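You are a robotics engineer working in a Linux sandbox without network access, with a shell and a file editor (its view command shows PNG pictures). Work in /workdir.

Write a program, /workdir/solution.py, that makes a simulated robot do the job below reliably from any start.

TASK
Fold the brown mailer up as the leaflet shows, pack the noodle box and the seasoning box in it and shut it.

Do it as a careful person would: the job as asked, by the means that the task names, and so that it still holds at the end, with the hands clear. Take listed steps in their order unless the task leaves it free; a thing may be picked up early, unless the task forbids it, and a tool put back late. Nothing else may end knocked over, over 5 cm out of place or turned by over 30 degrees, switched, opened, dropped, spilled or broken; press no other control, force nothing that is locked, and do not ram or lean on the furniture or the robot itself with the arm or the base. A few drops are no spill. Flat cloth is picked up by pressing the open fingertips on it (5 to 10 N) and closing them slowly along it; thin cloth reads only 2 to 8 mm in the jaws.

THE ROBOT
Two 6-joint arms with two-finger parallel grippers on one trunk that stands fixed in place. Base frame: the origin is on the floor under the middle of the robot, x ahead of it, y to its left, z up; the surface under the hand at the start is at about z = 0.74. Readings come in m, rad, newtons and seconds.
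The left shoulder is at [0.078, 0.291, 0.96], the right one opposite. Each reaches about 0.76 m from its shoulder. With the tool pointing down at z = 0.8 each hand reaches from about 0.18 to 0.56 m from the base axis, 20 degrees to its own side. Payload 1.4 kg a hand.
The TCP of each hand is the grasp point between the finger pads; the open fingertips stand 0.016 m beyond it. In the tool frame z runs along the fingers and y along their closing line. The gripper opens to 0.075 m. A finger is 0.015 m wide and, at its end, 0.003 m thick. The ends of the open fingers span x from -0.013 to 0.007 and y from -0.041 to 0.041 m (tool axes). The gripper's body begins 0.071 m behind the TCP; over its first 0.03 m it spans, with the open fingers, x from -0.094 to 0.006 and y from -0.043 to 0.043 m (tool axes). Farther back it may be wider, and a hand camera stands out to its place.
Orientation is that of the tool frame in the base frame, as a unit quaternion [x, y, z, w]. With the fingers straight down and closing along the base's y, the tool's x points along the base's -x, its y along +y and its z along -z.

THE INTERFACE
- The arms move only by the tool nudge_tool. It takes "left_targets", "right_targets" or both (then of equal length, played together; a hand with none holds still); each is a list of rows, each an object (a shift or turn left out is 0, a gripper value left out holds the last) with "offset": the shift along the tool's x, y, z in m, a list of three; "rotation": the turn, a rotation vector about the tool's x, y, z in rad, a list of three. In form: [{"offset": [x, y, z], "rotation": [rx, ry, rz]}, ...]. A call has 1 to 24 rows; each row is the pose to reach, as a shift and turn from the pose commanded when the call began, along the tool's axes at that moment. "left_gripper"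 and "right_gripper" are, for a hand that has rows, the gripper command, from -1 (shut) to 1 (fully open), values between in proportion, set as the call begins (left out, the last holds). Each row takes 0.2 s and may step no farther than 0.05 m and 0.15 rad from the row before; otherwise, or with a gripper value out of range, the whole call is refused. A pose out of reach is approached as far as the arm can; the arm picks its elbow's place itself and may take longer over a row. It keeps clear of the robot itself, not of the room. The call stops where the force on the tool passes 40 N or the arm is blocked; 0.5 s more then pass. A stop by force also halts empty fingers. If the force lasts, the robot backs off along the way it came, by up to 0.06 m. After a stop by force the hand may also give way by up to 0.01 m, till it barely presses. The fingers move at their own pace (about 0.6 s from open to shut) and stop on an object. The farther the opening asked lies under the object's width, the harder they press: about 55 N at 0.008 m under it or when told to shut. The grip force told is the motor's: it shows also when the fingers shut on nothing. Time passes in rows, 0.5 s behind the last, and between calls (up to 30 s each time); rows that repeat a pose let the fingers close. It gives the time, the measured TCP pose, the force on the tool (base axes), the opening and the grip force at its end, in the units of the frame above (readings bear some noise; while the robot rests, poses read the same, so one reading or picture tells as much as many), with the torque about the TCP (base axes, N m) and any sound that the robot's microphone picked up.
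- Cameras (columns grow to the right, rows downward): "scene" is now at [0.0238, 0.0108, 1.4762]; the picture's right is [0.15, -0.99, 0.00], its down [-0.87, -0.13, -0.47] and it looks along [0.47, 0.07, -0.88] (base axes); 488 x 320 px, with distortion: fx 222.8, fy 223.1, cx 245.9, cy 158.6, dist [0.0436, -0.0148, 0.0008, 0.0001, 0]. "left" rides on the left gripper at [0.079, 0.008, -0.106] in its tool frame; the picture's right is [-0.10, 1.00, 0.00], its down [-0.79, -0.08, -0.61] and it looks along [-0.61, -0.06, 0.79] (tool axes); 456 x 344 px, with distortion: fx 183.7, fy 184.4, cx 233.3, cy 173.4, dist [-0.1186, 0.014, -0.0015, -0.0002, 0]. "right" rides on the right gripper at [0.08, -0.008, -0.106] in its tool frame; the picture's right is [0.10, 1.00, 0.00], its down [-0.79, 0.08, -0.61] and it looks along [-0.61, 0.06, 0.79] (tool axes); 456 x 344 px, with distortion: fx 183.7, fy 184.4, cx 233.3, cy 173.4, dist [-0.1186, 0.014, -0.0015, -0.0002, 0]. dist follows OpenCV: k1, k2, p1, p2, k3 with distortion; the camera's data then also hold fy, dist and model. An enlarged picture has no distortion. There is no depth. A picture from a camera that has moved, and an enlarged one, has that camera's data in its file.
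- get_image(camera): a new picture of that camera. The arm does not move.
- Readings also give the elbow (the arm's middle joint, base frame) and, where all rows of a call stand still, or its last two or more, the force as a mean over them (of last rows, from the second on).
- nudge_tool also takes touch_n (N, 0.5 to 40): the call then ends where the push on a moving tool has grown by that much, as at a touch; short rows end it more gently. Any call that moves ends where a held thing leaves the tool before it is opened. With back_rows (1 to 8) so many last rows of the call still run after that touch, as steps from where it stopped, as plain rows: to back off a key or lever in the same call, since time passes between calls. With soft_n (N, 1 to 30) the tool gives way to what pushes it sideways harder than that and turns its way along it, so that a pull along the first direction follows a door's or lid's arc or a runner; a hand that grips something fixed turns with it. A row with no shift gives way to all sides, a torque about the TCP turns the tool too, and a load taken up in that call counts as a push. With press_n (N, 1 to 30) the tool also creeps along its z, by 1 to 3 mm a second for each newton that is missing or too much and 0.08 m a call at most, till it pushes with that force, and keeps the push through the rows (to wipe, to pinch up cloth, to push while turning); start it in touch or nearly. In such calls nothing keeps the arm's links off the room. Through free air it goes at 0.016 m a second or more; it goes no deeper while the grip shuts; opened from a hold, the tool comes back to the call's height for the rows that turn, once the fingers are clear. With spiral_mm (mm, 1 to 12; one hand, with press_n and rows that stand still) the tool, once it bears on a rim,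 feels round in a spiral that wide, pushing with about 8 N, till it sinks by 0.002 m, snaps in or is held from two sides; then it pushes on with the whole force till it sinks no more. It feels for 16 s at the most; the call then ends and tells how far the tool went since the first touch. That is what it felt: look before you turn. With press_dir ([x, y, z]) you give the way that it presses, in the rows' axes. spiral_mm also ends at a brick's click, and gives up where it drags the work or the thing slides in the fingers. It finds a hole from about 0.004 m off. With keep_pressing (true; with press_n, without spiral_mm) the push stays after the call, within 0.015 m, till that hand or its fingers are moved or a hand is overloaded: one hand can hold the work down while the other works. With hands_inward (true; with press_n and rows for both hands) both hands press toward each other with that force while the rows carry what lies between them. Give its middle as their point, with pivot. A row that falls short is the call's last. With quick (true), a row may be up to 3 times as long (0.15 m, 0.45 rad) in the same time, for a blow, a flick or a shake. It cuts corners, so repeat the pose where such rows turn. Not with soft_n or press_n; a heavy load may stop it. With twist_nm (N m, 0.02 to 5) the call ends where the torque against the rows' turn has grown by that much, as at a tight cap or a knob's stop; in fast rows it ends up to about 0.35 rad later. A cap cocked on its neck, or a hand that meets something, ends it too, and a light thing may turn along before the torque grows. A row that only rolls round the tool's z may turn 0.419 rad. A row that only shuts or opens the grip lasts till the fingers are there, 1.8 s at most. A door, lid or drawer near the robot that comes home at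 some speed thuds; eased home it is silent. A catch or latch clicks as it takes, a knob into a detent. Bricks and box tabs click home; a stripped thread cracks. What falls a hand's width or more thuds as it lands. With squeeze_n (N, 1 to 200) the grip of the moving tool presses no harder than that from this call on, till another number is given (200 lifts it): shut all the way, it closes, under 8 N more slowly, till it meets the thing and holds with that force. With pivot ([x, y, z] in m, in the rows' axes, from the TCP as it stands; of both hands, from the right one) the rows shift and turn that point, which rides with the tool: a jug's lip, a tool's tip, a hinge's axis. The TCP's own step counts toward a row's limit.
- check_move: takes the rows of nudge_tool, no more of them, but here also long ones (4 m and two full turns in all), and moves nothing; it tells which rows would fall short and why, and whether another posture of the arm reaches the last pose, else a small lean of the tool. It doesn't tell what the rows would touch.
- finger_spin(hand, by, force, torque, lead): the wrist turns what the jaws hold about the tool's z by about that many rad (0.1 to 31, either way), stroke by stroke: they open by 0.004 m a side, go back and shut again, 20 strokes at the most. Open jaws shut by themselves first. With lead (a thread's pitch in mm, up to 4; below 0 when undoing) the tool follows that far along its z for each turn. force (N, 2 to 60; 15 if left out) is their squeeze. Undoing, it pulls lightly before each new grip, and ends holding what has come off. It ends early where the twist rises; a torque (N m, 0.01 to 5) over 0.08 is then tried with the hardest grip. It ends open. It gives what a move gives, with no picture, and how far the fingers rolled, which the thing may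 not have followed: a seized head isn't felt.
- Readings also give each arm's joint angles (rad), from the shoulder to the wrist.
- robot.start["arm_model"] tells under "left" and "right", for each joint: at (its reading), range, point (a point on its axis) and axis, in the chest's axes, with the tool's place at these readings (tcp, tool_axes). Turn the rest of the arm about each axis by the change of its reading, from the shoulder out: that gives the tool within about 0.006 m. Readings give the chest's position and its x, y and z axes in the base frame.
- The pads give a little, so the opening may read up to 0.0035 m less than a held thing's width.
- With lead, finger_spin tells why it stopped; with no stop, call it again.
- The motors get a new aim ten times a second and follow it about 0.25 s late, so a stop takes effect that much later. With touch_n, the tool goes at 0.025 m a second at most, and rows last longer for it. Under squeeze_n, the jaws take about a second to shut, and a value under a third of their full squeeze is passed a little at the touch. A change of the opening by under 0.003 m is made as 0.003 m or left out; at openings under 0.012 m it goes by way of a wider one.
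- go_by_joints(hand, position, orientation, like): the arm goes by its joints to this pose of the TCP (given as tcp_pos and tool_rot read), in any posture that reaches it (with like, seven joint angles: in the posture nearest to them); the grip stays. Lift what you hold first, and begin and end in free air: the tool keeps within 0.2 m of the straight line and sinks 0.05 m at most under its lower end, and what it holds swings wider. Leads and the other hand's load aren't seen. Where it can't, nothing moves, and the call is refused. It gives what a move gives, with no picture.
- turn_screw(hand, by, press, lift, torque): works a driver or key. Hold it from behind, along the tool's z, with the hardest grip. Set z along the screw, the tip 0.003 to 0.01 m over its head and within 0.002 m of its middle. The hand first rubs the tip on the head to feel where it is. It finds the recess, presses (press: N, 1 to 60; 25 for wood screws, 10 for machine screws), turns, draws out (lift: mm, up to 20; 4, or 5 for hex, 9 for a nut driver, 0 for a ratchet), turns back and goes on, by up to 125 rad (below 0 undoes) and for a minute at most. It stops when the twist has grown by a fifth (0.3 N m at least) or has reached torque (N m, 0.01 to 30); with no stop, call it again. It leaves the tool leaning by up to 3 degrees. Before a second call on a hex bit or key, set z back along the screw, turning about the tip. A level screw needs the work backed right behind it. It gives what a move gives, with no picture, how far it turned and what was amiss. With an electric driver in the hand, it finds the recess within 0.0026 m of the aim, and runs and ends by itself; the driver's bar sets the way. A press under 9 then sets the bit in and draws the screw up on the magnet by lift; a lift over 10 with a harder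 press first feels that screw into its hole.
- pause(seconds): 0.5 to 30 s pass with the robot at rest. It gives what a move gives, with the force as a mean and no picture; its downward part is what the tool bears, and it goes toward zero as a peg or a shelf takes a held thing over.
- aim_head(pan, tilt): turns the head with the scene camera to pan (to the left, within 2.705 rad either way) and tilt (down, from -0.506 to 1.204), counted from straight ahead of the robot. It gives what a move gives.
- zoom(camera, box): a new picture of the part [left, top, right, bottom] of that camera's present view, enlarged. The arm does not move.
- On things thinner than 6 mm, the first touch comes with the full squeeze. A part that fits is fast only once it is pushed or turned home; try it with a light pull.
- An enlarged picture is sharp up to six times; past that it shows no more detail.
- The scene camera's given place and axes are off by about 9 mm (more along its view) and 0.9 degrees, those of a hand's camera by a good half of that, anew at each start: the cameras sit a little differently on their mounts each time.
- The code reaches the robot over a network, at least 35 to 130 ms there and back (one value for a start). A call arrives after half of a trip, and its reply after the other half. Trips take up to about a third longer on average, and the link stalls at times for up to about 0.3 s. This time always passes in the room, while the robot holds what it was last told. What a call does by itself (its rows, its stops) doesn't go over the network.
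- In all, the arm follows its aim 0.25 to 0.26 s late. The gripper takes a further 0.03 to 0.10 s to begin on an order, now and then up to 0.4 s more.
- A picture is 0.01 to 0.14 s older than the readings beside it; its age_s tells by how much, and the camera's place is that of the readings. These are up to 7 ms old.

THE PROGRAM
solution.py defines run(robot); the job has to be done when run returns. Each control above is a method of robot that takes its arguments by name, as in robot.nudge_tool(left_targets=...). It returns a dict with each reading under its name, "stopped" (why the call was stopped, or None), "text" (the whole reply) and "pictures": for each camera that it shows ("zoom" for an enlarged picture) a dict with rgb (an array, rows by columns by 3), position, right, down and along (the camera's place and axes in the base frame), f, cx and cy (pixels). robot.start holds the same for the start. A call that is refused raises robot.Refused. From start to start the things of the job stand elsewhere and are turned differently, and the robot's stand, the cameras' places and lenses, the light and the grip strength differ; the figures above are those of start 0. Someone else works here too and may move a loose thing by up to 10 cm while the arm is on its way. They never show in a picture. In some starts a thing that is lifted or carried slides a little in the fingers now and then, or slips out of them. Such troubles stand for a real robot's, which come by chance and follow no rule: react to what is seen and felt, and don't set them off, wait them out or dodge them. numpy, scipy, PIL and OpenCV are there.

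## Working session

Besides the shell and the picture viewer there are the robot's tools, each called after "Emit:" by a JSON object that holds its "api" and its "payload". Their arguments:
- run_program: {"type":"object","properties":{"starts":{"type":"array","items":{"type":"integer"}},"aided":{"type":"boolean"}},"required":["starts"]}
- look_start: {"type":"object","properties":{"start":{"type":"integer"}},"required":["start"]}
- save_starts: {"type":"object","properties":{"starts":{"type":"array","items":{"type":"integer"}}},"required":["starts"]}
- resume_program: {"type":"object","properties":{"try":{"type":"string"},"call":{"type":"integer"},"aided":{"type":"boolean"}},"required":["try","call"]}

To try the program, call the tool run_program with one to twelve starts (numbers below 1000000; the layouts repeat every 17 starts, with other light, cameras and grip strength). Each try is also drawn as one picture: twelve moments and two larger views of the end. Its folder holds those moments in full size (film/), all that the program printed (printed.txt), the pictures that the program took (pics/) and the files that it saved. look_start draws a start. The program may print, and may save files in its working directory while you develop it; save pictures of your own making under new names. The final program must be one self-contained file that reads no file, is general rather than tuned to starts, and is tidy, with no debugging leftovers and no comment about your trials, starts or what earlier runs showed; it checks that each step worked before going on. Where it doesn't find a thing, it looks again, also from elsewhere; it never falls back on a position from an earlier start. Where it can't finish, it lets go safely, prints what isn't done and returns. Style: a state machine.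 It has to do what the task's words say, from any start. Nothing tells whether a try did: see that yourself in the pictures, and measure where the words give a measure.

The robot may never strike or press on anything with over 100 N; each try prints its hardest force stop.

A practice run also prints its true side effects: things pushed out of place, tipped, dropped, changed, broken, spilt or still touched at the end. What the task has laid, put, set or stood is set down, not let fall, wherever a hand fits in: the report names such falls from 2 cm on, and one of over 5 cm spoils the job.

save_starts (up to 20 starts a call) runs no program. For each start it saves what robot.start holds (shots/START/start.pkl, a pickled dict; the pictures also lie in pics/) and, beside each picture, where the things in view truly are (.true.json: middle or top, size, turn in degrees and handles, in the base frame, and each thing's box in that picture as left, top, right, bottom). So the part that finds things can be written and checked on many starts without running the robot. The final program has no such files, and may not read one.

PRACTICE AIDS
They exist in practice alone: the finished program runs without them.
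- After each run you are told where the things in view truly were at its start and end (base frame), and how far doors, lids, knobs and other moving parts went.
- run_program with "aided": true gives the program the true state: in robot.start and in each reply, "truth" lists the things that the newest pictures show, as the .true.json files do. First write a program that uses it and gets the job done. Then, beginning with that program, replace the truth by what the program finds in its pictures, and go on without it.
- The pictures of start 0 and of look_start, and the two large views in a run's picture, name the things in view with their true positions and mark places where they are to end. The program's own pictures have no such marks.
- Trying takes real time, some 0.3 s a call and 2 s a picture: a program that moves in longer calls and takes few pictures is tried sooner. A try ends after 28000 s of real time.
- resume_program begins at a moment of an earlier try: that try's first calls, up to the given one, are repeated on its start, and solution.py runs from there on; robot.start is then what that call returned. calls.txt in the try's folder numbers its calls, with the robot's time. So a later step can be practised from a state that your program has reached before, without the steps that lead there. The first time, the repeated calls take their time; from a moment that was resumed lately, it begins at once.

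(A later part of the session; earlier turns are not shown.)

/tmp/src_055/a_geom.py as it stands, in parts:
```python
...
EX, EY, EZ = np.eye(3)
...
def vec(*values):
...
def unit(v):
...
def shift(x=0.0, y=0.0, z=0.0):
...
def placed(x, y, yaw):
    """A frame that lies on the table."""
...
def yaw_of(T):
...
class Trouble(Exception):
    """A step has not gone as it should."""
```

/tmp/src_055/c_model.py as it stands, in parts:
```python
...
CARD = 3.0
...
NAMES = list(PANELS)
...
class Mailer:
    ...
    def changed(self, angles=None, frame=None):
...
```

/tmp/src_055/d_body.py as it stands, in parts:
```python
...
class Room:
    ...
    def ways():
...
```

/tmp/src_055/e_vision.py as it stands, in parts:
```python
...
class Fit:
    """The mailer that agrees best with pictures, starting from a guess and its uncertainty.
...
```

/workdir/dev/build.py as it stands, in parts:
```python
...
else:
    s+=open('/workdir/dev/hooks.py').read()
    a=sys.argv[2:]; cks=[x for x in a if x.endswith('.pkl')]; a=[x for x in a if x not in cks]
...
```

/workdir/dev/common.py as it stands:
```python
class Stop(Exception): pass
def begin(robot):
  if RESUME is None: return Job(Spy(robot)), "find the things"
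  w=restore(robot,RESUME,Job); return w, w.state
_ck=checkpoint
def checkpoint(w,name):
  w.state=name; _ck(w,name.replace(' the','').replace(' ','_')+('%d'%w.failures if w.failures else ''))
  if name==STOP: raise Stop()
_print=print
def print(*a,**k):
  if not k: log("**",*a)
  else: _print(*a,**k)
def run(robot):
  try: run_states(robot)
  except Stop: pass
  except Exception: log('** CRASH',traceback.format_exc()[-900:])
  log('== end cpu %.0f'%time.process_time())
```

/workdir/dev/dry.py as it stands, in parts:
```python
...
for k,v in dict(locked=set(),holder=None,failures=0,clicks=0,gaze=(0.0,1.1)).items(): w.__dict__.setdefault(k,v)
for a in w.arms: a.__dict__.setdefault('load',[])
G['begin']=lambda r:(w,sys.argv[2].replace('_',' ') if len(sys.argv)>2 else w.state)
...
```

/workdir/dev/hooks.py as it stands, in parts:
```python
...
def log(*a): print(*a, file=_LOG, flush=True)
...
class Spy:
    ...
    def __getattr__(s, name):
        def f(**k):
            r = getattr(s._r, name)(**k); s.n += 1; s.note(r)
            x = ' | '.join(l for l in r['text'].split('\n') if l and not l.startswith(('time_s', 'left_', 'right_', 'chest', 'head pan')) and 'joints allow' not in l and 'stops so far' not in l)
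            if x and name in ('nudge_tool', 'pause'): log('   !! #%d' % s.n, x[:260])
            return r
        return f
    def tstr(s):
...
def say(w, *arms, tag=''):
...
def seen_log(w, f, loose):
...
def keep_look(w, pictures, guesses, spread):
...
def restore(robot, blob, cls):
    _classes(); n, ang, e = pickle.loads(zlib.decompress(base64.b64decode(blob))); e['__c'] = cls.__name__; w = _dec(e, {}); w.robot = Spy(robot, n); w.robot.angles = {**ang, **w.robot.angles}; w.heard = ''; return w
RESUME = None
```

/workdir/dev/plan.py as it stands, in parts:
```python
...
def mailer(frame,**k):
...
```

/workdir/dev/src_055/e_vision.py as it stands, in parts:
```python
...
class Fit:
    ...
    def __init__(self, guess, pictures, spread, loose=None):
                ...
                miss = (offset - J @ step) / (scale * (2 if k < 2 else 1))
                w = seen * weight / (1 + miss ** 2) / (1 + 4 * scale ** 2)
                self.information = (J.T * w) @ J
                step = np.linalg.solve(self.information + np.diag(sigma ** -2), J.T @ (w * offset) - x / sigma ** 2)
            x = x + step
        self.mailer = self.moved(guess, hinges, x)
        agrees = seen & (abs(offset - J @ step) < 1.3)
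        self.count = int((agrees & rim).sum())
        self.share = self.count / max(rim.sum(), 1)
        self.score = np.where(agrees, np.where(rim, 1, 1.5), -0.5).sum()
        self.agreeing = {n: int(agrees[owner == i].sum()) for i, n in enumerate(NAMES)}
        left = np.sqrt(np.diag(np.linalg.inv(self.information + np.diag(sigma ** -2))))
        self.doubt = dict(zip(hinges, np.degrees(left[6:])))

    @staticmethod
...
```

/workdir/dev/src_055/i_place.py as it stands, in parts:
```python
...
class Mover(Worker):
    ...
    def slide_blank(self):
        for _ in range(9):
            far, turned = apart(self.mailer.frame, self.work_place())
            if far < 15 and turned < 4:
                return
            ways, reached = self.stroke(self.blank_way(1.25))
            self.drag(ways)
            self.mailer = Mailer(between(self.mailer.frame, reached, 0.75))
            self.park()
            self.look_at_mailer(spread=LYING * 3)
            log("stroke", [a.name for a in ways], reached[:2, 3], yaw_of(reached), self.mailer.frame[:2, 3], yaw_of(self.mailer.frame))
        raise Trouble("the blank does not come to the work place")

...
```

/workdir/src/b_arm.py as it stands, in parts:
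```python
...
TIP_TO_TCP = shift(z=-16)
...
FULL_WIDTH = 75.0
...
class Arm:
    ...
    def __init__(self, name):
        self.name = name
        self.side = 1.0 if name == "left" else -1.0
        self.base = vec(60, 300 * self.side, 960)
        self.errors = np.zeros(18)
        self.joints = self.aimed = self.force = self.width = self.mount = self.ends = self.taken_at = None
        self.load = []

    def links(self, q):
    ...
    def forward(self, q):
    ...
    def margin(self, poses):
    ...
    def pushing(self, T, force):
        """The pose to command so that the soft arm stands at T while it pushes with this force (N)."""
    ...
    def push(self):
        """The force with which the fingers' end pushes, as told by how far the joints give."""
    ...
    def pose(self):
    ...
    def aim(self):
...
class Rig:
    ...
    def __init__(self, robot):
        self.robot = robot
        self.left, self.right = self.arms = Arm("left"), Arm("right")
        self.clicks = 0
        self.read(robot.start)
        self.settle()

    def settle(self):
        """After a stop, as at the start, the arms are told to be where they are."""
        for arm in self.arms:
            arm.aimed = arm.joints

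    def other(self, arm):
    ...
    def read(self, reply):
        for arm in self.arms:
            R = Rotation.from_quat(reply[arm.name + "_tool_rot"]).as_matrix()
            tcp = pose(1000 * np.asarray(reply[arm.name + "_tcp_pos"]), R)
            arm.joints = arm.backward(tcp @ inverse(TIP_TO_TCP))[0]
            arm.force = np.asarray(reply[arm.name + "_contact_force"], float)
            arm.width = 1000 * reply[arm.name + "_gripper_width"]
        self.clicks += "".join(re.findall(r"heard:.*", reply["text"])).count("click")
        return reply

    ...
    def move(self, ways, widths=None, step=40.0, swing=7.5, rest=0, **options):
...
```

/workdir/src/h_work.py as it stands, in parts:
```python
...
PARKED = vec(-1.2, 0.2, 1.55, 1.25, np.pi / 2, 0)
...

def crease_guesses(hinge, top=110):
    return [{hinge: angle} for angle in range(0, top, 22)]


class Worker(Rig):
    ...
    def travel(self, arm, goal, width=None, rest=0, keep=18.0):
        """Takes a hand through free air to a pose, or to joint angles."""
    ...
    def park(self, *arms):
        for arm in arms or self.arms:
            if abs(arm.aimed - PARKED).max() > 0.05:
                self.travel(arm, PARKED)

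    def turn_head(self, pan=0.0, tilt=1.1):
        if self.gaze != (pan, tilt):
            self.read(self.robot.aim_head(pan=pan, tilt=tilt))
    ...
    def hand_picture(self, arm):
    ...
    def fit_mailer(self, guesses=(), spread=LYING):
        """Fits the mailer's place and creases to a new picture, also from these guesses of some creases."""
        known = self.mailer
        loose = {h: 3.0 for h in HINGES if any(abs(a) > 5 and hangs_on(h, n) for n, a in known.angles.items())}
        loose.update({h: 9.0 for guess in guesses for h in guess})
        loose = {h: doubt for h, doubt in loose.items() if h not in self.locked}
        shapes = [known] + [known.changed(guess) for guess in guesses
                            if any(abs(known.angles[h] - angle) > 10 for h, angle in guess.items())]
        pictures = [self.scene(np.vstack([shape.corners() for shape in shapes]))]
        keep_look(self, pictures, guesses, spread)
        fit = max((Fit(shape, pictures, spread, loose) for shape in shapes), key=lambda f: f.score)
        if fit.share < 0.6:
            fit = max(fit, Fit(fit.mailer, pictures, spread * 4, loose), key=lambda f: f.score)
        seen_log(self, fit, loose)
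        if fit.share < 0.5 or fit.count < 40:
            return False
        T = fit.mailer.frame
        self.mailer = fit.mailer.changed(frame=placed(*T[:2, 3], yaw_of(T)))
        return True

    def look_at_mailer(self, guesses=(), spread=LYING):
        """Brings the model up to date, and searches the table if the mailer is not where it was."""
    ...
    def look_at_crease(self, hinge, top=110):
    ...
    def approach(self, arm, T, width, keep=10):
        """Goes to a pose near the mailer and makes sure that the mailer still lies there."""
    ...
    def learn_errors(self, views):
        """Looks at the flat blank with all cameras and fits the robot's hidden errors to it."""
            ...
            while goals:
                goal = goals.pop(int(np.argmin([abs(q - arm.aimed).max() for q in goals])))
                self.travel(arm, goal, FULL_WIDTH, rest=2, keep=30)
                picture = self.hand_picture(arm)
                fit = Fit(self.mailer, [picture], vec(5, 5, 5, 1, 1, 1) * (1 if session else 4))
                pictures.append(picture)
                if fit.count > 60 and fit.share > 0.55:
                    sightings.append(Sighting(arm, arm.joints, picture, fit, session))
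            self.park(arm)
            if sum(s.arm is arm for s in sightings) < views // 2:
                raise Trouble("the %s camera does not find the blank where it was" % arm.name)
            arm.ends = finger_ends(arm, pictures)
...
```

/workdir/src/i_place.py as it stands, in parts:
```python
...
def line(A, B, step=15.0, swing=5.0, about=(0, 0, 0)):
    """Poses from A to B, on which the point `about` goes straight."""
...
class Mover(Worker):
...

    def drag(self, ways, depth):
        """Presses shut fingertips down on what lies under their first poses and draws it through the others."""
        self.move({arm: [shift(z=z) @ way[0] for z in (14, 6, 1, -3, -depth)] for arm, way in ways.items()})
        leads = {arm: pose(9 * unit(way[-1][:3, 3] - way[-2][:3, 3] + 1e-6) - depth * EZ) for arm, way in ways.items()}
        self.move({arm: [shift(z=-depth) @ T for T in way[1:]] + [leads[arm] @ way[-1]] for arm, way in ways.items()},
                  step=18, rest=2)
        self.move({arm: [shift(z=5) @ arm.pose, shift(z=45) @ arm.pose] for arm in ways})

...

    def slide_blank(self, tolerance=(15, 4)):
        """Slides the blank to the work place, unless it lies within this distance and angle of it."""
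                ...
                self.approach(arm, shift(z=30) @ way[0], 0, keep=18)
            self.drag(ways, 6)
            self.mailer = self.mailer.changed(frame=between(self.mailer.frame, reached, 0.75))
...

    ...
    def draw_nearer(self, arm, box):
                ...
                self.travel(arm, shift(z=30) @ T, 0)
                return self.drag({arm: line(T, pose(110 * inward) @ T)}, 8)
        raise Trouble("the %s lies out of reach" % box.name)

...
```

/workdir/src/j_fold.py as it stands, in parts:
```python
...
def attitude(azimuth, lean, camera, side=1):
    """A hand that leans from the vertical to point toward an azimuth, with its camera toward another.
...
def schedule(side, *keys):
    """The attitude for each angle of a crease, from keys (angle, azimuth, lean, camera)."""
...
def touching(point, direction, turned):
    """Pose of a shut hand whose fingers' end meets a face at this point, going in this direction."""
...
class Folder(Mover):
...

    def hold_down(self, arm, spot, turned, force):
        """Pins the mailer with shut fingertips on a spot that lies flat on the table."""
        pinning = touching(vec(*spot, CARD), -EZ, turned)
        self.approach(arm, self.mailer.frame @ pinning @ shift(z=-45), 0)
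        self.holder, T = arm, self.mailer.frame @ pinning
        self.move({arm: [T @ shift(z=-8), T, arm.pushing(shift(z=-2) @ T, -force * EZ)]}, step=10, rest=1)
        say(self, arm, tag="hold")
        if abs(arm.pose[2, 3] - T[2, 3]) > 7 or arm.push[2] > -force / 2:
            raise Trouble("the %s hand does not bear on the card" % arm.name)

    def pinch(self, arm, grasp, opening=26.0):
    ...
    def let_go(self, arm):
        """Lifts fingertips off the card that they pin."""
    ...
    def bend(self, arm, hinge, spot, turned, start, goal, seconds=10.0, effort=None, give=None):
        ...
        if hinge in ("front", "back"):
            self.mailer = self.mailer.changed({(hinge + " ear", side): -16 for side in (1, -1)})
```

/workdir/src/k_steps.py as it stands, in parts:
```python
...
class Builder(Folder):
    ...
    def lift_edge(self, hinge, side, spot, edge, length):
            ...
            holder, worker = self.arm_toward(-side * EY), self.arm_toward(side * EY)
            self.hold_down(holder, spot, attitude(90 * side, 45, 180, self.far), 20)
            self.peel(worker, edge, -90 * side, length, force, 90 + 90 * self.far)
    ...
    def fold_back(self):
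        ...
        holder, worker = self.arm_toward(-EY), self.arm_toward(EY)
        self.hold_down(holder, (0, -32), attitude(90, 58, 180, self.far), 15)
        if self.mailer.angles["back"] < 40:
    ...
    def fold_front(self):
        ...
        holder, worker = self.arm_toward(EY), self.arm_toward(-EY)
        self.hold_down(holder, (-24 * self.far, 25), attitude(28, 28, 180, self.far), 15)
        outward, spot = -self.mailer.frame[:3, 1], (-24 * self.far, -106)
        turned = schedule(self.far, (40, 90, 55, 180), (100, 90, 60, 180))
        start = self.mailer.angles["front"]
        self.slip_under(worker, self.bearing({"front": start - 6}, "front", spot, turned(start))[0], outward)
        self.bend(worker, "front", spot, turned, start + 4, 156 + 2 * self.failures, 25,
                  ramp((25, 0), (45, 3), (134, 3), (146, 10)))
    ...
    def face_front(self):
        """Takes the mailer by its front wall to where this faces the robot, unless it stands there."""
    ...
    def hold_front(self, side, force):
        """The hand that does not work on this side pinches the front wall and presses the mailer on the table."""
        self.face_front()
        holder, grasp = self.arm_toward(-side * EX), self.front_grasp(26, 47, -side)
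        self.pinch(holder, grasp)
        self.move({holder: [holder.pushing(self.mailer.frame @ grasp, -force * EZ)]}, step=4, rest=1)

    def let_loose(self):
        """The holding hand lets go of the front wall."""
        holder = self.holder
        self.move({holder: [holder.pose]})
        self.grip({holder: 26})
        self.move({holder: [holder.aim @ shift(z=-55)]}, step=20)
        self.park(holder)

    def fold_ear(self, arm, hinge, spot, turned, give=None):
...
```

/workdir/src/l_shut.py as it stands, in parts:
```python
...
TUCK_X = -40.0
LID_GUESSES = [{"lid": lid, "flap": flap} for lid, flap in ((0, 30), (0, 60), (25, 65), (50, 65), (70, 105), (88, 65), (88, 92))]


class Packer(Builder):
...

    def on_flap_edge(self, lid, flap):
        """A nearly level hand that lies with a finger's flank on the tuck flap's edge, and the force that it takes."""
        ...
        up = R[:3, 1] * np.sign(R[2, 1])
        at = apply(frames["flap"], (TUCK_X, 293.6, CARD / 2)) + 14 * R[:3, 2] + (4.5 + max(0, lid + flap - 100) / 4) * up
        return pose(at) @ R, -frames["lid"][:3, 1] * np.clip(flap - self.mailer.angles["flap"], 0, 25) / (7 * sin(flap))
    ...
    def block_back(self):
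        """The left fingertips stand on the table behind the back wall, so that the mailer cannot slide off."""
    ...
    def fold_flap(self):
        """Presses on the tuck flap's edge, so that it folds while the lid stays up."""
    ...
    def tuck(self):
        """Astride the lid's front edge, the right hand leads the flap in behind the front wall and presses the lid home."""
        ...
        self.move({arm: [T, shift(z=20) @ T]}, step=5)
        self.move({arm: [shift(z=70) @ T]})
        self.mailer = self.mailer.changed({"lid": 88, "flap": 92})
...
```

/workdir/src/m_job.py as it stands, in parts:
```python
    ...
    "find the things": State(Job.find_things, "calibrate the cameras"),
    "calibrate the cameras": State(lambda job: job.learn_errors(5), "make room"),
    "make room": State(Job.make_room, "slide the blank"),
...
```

View /tmp/a.png

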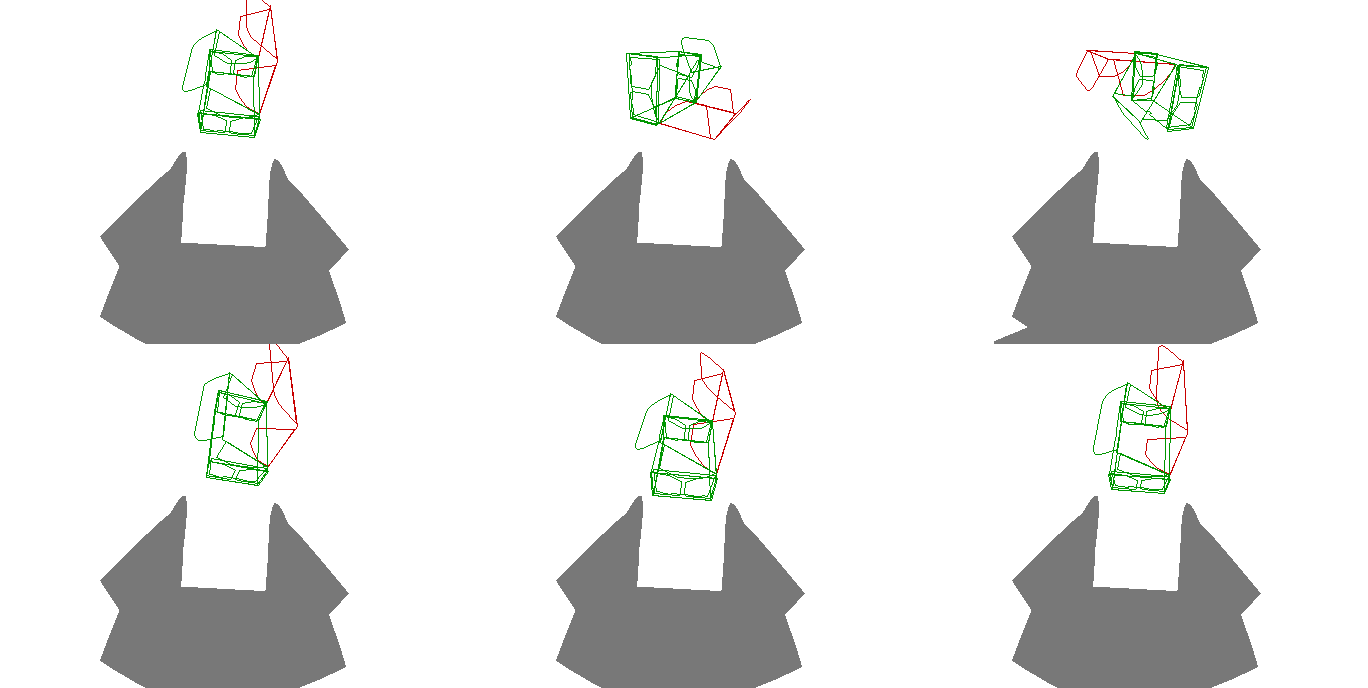

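```bash
cd /workdir; cp -r src dev/src_057; cat > /tmp/ed.py <<'E'
def rep(f,a,b,n=1):
    p='/workdir/src/'+f; s=open(p).read(); assert s.count(a)>=1,(f,a); assert n!=1 or s.count(a)==1,(f,a,s.count(a)); open(p,'w').write(s.replace(a,b))
E
cp /tmp/ed.py dev/ed.py; cat > /tmp/e.py <<'E'
exec(open('/workdir/dev/ed.py').read())
# commanded pose after stops
rep('b_arm.py','''        self.joints = self.aimed = self.force = self.width = self.mount = self.ends = self.taken_at = None
        self.load = []
''','''        self.joints = self.posture = self.aimed = self.force = self.width = None
        self.mount = self.ends = self.taken_at = None
        self.load = []
        self.adrift = False
''')
rep('b_arm.py','''        self.settle()

    def settle(self):
        """After a stop, as at the start, the arms are told to be where they are."""
        for arm in self.arms:
            arm.aimed = arm.joints
''','''        self.settle(self.arms)

    def settle(self, arms):
        """After a stop, as at the start, these arms are told to be about where they are."""
        for arm in arms:
            arm.aimed, arm.adrift = arm.joints, True

    def anchor(self, arm):
        """Names the arm's aim outright, so that later steps count from a known command again."""
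        T = arm.forward(arm.aimed) @ TIP_TO_TCP
        log("anchor", arm.name, np.degrees(arm.aimed - arm.joints))
        self.read(self.robot.go_by_joints(hand=arm.name, position=(T[:3, 3] / 1000).tolist(), like=arm.posture,
                                          orientation=Rotation.from_matrix(T[:3, :3]).as_quat().tolist()))
        log("      ", arm.name, np.degrees(arm.aimed - arm.joints), self.robot.last["text"][-200:].split("\\n")[-1])
        arm.adrift = False
''')
rep('b_arm.py','''            arm.force = np.asarray''','''            arm.posture = [float(angle) for angle in reply[arm.name + "_joint angles"]]
            arm.force = np.asarray''')
rep('b_arm.py','''                self.settle()
                back =''','''                self.settle(self.arms)
                back =''')
rep('b_arm.py','''                self.settle()
                raise''','''                self.settle(self.arms if reply["stopped"] else tracks)
                raise''')
rep('h_work.py','''                self.travel(arm, PARKED)
''','''                self.travel(arm, PARKED)
            if arm.adrift:
                self.anchor(arm)
''')
# hidden mailer
rep('e_vision.py','''        self.share = self.count / max(rim.sum(), 1)
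''','''        self.shown = int(rim.sum())
        self.share = self.count / max(self.shown, 1)
''')
rep('e_vision.py','''        self.agreeing = {n: int(agrees[owner == i].sum()) for i, n in enumerate(NAMES)}
        left = np.sqrt(np.diag(np.linalg.inv(self.information + np.diag(sigma ** -2))))
        self.doubt = dict(zip(hinges, np.degrees(left[6:])))
''','')
rep('h_work.py','''        """Fits the mailer's place and creases to a new picture, also from these guesses of some creases."""
''','''        """Fits the mailer's place and creases to a new picture, also from these guesses of some creases.

        Gives False if the picture speaks against the model, which stays as it is if the arms hide the mailer.
        """
''')
rep('h_work.py','''        if fit.share < 0.5 or fit.count < 40:
            return False
        T = fit.mailer.frame
        self.mailer = fit.mailer.changed(frame=placed(*T[:2, 3], yaw_of(T)))
        return True
''','''        if fit.shown > 55 and fit.share > 0.5:
            T = fit.mailer.frame
            self.mailer = fit.mailer.changed(frame=placed(*T[:2, 3], yaw_of(T)))
        return fit.shown <= 55 or fit.share > 0.5
''')
rep('h_work.py','''def crease_guesses(hinge, top=110):
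    return [{hinge: angle} for angle in range(0, top, 22)]
''','''def crease_guesses(hinge, top=110):
    low = -44 if "ear" in hinge[0] else 0
    return [{hinge: angle} for angle in range(low, top, 22)]
''')
rep('j_fold.py','''{(hinge + " ear", side): -16 for side in (1, -1)}''','''{(hinge + " ear", side): 2 * (139 - goal) for side in (1, -1)}''')
# drag by feel
rep('i_place.py','''    def drag(self, ways, depth):
        """Presses shut fingertips down on what lies under their first poses and draws it through the others."""
        self.move({arm: [shift(z=z) @ way[0] for z in (14, 6, 1, -3, -depth)] for arm, way in ways.items()})
        leads = {arm: pose(9 * unit(way[-1][:3, 3] - way[-2][:3, 3] + 1e-6) - depth * EZ) for arm, way in ways.items()}
        self.move({arm: [shift(z=-depth) @ T for T in way[1:]] + [leads[arm] @ way[-1]] for arm, way in ways.items()},
                  step=18, rest=2)
''','''    def drag(self, ways):
        """Presses shut fingertips down on what lies under their first poses and draws it through the others."""
        self.move({arm: [shift(z=z) @ way[0] for z in (14, 6, 1, -3, -6)] for arm, way in ways.items()}, rest=1)
        for _ in range(4):
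            log("drag", *[arm.push.round() for arm in ways])
            light = [arm for arm in ways if arm.push[2] > -9]
            if light:
                self.move({arm: [shift(z=-2.5) @ arm.aim] for arm in light}, rest=1)

        def pressed(arm, way):
            beyond = pose(9 * unit(way[-1][:3, 3] - way[-2][:3, 3] + 1e-6)) @ way[-1]
            return [shift(z=arm.aim[2, 3] - way[0][2, 3]) @ T for T in way[1:] + [beyond]]

        self.move({arm: pressed(arm, way) for arm, way in ways.items()}, step=18, rest=2)
''')
rep('i_place.py','self.drag(ways, 6)','self.drag(ways)')
rep('i_place.py','line(T, pose(110 * inward) @ T)}, 8)','line(T, pose(110 * inward) @ T)})')
rep('i_place.py','tolerance=(15, 4)','tolerance=(15, 5)')
rep('m_job.py','job.learn_errors(5)','job.learn_errors(6)')
# holder that leans over after it has pinned the card
rep('j_fold.py','''    def hold_down(self, arm, spot, turned, force):
        """Pins the mailer with shut fingertips on a spot that lies flat on the table."""
        pinning = touching(vec(*spot, CARD), -EZ, turned)
        self.approach(arm, self.mailer.frame @ pinning @ shift(z=-45), 0)
        self.holder, T = arm, self.mailer.frame @ pinning
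        self.move({arm: [T @ shift(z=-8), T, arm.pushing(shift(z=-2) @ T, -force * EZ)]}, step=10, rest=1)
        say(self, arm, tag="hold")
        if abs(arm.pose[2, 3] - T[2, 3]) > 7 or arm.push[2] > -force / 2:
            raise Trouble("the %s hand does not bear on the card" % arm.name)
''','''    def hold_down(self, arm, spot, force, *attitudes):
        """Pins the mailer with shut fingertips on a spot that lies flat, and rolls the hand through these attitudes."""
        pinnings = [touching(vec(*spot, CARD), -EZ, turned) for turned in attitudes]
        self.approach(arm, self.mailer.frame @ pinnings[0] @ shift(z=-45), 0)
        self.holder, way = arm, [self.mailer.frame @ T for T in pinnings]
        self.move({arm: [way[0] @ shift(z=-8), way[0]] + [arm.pushing(shift(z=-2) @ T, -force * EZ) for T in way]},
                  step=10, swing=4, rest=1)
        say(self, arm, tag="hold")
        if abs(arm.pose[2, 3] - way[-1][2, 3]) > 7 or arm.push[2] > -force / 2:
            raise Trouble("the %s hand does not bear on the card" % arm.name)
        self.fit_mailer()
''')
rep('k_steps.py','self.hold_down(holder, spot, attitude(90 * side, 45, 180, self.far), 20)','self.hold_down(holder, spot, 20, attitude(90 * side, 45, 180, self.far))')
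rep('k_steps.py','self.hold_down(holder, (0, -32), attitude(90, 58, 180, self.far), 15)','self.hold_down(holder, (0, -32), 15, *(attitude(90, lean, 180, self.far) for lean in (35, 47, 58)))')
rep('k_steps.py','self.hold_down(holder, (-24 * self.far, 25), attitude(28, 28, 180, self.far), 15)','self.hold_down(holder, (-24 * self.far, 26), 15, attitude(26, 28, 180, self.far))')
rep('k_steps.py','schedule(self.far, (40, 90, 55, 180), (100, 90, 60, 180))','schedule(self.far, (40, 90, 55, 180), (100, 90, 64, 180))')
rep('k_steps.py','156 + 2 * self.failures, 25','155 + 2 * self.failures, 25')
# lid
rep('l_shut.py','''LID_GUESSES = [{"lid": lid, "flap": flap} for lid, flap in ((0, 30), (0, 60), (25, 65), (50, 65), (70, 105), (88, 65), (88, 92))]
''','''LID_GUESSES = [{"lid": lid, "flap": flap} for lid in range(0, 90, 22) for flap in (25, 60, 92)]
''')
rep('l_shut.py','''    def on_flap_edge(self''','''    def look_at_lid(self):
        """Fits lid and tuck flap to a picture from beside the mailer, as the head sees both nearly edge on."""
        arm = self.right
        views = [self.mailer.frame @ shift(205, -20, 180) @ attitude(175, lean, 180) for lean in (58, 52, 46)]
        self.travel(arm, max(views, key=lambda T: min(arm.margin([T]), 0.1)), FULL_WIDTH, rest=2, keep=30)
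        pictures, loose = [self.hand_picture(arm)], {"lid": 9.0, "flap": 12.0}
        keep_look(self, pictures, "side", None)
        fit = max((Fit(self.mailer.changed(guess), pictures, vec(4, 4, 3, 0.7, 0.7, 1.5), loose)
                   for guess in LID_GUESSES), key=lambda f: f.score)
        seen_log(self, fit, loose)
        if fit.share < 0.5:
            raise Trouble("the lid does not look as it should")
        self.mailer = self.mailer.changed({hinge: fit.mailer.angles[hinge] for hinge in loose})
        return self.mailer.angles["lid"], self.mailer.angles["flap"]

    def on_flap_edge(self''')
rep('l_shut.py','''(TUCK_X, 293.6, CARD / 2)''','''(0, 293.6, CARD / 2)''')
rep('l_shut.py','''        self.park(arm)
        if self.look_at_crease("flap") < 48:
''','''        if self.look_at_lid()[1] < 48:
''')
rep('l_shut.py','''        self.face_front()
        self.block_back()
        if self.mailer.angles["flap"] < 48:
            self.fold_flap()
        self.tuck()
        self.let_go(self.left)
        self.look_at_mailer(LID_GUESSES)
        self.park()
        self.read(self.robot.pause(seconds=20))
        self.look_at_mailer(LID_GUESSES)
        if self.mailer.angles["lid"] < 80 or self.mailer.angles["flap"] < 80:
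            raise Trouble("the lid does not stay shut")
''','''        self.face_front()
        if self.look_at_lid()[1] < 48:
            self.fold_flap()
        self.block_back()
        self.tuck()
        self.let_go(self.left)
        self.read(self.robot.pause(seconds=20))
        shut = min(self.look_at_lid()) > 80
        self.look_at_mailer()
        self.park()
        if not shut:
            raise Trouble("the lid does not stay shut")
''')
E
python3 /tmp/e.py; python3 - <<'E'
p='/workdir/dev/hooks.py'; s=open(p).read()
s=s.replace("            return r\n        return f","            for a in ('left', 'right'):\n                F = r.get(a + '_contact_force')\n                if name == 'nudge_tool' and np.linalg.norm(F) > 30: log('   !F #%d' % s.n, a, F)\n            return r\n        return f")
s=s.replace("if x and name in ('nudge_tool', 'pause')","if x and name in ('nudge_tool', 'pause', 'go_by_joints')")
s=s.replace("w.robot.angles = {**ang, **w.robot.angles}; w.heard = ''; return w","w.robot.angles = {**ang, **w.robot.angles}; w.heard = ''\n    for k, v in NEW_FIELDS.items(): w.__dict__.setdefault(k, v)\n    for a in w.arms: a.__dict__.setdefault('adrift', False)\n    return w\nNEW_FIELDS = {}")
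open(p,'w').write(s)
E
grep -n "doubt\|agreeing" src/*.py; cat dev/smoke.py | head -40
```

```text
src/h_work.py:128:        loose = {h: doubt for h, doubt in loose.items() if h not in self.locked}
# smoke.py START : the dev solution on a fake robot that repeats the start's pictures
import os,sys,pickle,numpy as np; os.chdir('/tmp'); open('log.txt','w').close(); G={}; exec(compile(open('/workdir/solution.py').read(),'solution.py','exec'),G)
from scipy.spatial.transform import Rotation as Rot
class Mock:
    Refused=KeyError
    def __init__(s,i): s.start=pickle.load(open(f'/workdir/shots/{i}/start.pkl','rb')); s.st=dict(s.start,stopped=None,text='')
    def nudge_tool(s,**k):
        for h in('left','right'):
            if k.get(h+'_targets'):
                r=k[h+'_targets'][-1]; R=Rot.from_quat(s.st[h+'_tool_rot'])
                s.st[h+'_tcp_pos']=np.array(s.st[h+'_tcp_pos'])+R.apply(r['offset']); s.st[h+'_tool_rot']=(R*Rot.from_rotvec(r['rotation'])).as_quat()
        return dict(s.st)
    def __getattr__(s,n): return lambda **k: dict(s.st,pictures=dict(s.start['pictures'],zoom=s.start['pictures']['scene']))
G['run'](Mock(int(sys.argv[1]))); print(open('log.txt').read()[-1800:])
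```

```bash
cd /workdir; cat > /tmp/e.py <<'E'
exec(open('/workdir/dev/ed.py').read())
rep('l_shut.py','self.move({arm: [shift(z=70) @ T]})','self.move({arm: [shift(z=130) @ T]})')
E
python3 /tmp/e.py; python3 dev/build.py final; python3 dev/names.py; python3 dev/build.py dev 2; python3 dev/smoke.py 0 | tail -12 | cut -c1-200; sed -i "s/^for a in w.arms: a.__dict__.setdefault('load',\[\])/for a in w.arms: a.__dict__.setdefault('load',[]); a.adrift=False\nG['Packer'].look_at_lid=lambda s:(s.travel(s.right,s.mailer.frame@G['shift'](205,-20,180)@G['attitude'](175,52,180),75,keep=30),(s.mailer.angles['lid'],s.mailer.angles['flap']))[1]/" dev/dry.py; python3 dev/dry.py runs/057_start5/ck_slide_blank.pkl lift_the_edges 2>&1 | tail -20; python3 dev/build.py dev 2 calibrate_the_arms
```

```text
unknown attrs {'PITCH', 'CORNER'}
unused ['run']
long lines [973, 1211, 1710, 1770, 1772, 1877, 1878, 1890, 1975] lines 2089
   look#13 0.75 n209  
** Trouble in 'calibrate the cameras': the left camera does not find the blank where it was
   look#28 0.76 n211  
   look#29 0.76 n211  
== checkpoint calibrate_cameras1 call 29 t 0 
   look#30 0.76 n211  
** Trouble in 'calibrate the cameras': the left camera does not find the blank where it was
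   look#45 0.76 n211  
   look#46 0.76 n211  
** Not done: calibrate the cameras, make room, slide the blank, calibrate the arms, lift the edges, fold the back wall, fold the front wall, fold the right ears, fold the left ears, fold the right sid
== end cpu 5

lift the edges [0, 0] 0s
fold the back wall [32, 380] 2s
fold the front wall [52, 563] 0s
fold the right ears [71, 708] 6s
fold the left ears [111, 990] 1s
fold the right side [142, 1186] 1s
fold the left side [183, 1475] 5s
pack the noodle box [224, 1776] 4s
pack the seasoning box [238, 1874] 2s
fold the right wing [252, 1966] 2s
fold the left wing [268, 2109] 1s
shut the lid [284, 2254] 1s
```

Emit:
{"api": "run_program", "payload": {"starts": [1], "aided": true}}

```text
start 1: the program ran to its end; ended at 148 s after 90 calls; force stops 0; side effects: none; picture: runs/058_start1/film.png
truly, at the start (base frame, m): brown mailer middle [0.476, -0.102, 0.741], turned -154.0 degrees; noodle box middle [0.371, 0.34, 0.751], turned 82.0 degrees; brown mailer inside top [0.478, -0.106, 0.743], turned -154.0 degrees; seasoning box middle [0.447, -0.473, 0.749], turned -58.0 degrees; brown mailer right back ear middle [0.407, -0.236, 0.741], turned to 0.0 degrees (shut 90.0, open 0.0); brown mailer right inner wall middle [0.297, -0.19, 0.741], turned to 0.0 degrees (shut 90.0, open 0.0); brown mailer right wall top middle [0.328, -0.175, 0.741], turned to -0.0 degrees (shut 90.0, open 0.0); brown mailer right outer wall middle [0.359, -0.16, 0.741], turned to -0.0 degrees (shut 90.0, open 0.0); brown mailer right lid wing middle [0.456, -0.313, 0.741], turned to 0.0 degrees (shut 90.0, open 0.0); brown mailer right front ear middle [0.328, -0.076, 0.741], turned to -0.0 degrees (shut 90.0,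 open 0.0); brown mailer back wall middle [0.516, -0.184, 0.741], turned to -0.0 degrees (shut 90.0, open 0.0); brown mailer lid middle [0.555, -0.263, 0.741], turned to -0.0 degrees (shut 90.0, open 0.0); brown mailer tuck flap middle [0.593, -0.34, 0.741], turned to -0.0 degrees (shut 90.0, open 0.0); brown mailer front wall middle [0.436, -0.022, 0.741], turned to 0.0 degrees (shut 90.0, open 0.0); brown mailer left back ear middle [0.624, -0.129, 0.741], turned to 0.0 degrees (shut 90.0, open 0.0); brown mailer left lid wing middle [0.654, -0.215, 0.741], turned to 0.0 degrees (shut 90.0, open 0.0)
truly, at the end (base frame, m): brown mailer middle [0.389, -0.001, 0.742], turned -177.0 degrees; noodle box middle [0.378, 0.474, 0.751], turned 0.0 degrees; brown mailer inside top [0.389, -0.005, 0.743], turned -177.0 degrees; seasoning box middle [0.447, -0.473, 0.749], turned -58.0 degrees
truly, parts that move: brown mailer right back ear turns from 90 (shut) to 0 (open) degrees: 0 at the start, 0 to 0.1 on the way, 0.1 at the end; brown mailer right inner wall turns from 90 (shut) to 0 (open) degrees: 0 at the start, 0 to 0 on the way, -0 at the end; brown mailer right wall top turns from 90 (shut) to 0 (open) degrees: -0 at the start, -0 to -0 on the way, -0 at the end; brown mailer right outer wall turns from 90 (shut) to 0 (open) degrees: -0 at the start, -0.2 to 0.2 on the way, -0.1 at the end; brown mailer right lid wing turns from 90 (shut) to 0 (open) degrees: 0 at the start, 0 to 0.4 on the way, 0.4 at the end; brown mailer right front ear turns from 90 (shut) to 0 (open) degrees: -0 at the start, -0 to -0 on the way, 0 at the end; brown mailer back wall turns from 90 (shut) to 0 (open) degrees: -0 at the start, -0.1 to -0 on the way, -0.1 at the end; brown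 mailer lid turns from 90 (shut) to 0 (open) degrees: -0 at the start, -0 to -0 on the way, 0 at the end
```

```bash
cd /workdir; cut -c1-190 runs/058_start1/log.txt; grep go_by runs/058_start1/calls.txt; sed -n 1,8p runs/058_start1/calls.txt
```

```text
== checkpoint find_things call 0 t 0 M[476, -102, 741] y-154.0 t0 
anchor left [-0.2  0.3 -0.3  0.5 -0.9 -0.3]
       left [ 0.   0.4 -0.2  0.5 -0.4 -0.2] head pan, tilt: [0.03, 0.894]
anchor right [-0.   0.4 -0.5  0.6 -0.2 -0.4]
       right [-0.   0.2 -0.3  0.6 -0.4 -0.2] head pan, tilt: [0.03, 0.894]
== checkpoint calibrate_cameras call 13 t 10 M[476, -102, 741] y-154.0 t0 
   look#14 0.71 n207 off[12. -3.] 1.2 
calibrated 11 table 295.0 -735.0 635.0 800.0
== checkpoint make_room call 41 t 63 M[476, -102, 741] y-154.0 t0 
   look#42 0.95 n277 off[ 9. -1.] 0.7 
box by hand [-5.3 -1.9] -0.2854373039765363
== checkpoint slide_blank call 56 t 82 M[476, -102, 741] y-154.0 t0 
   look#57 0.95 n277 off[ 9. -1.] 0.7 
   look#59 0.95 n165 off[ 9. -1.] 0.6 
drag [ 0. -0. -6.]
drag [ 0. -0. -8.]
drag [  1.  -0. -11.]
drag [  1.  -0. -11.]
   look#66 0.96 n223 off[ 9. -2.] 0.3 
   look#68 0.95 n160 off[ 9. -2.] 0.4 
   look#70 0.94 n143 off[ 9. -2.] 0.4 
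drag [ 0.  0. -4.] [ 0. -0. -5.]
drag [ 0.  0. -7.] [ 0. -0. -7.]
drag [  0.   1. -10.] [  0.  -0. -10.]
drag [  0.   1. -10.] [  0.  -0. -10.]
   look#78 0.94 n203 off[ 9. -1.] 0.6 
   look#80 0.94 n160 off[ 8. -1.] 0.6 
   look#82 0.92 n144 off[ 8. -1.] 0.7 
drag [ 0.  0. -4.] [ 0. -0. -7.]
drag [ 0.  0. -7.] [ 0. -0. -9.]
drag [  0.   0. -10.] [ 0. -0. -9.]
drag [  0.   0. -10.] [ 0. -0. -9.]
   look#90 0.93 n201 off[ 9. -1.] 0.8 
== checkpoint calibrate_arms call 90 t 148 M[389, -1, 742] y-177.0 t0 
== end cpu 8
3 5.8 s go_by_joints
5 9.2 s go_by_joints
1 1.4 s nudge_tool
2 5.0 s nudge_tool
3 5.8 s go_by_joints
4 8.4 s nudge_tool
5 9.2 s go_by_joints
6 10.5 s aim_head
7 10.6 s get_image
8 11.1 s get_image
```

```bash
cd /workdir; python3 dev/build.py dev 3
```

```text
(no output)
```

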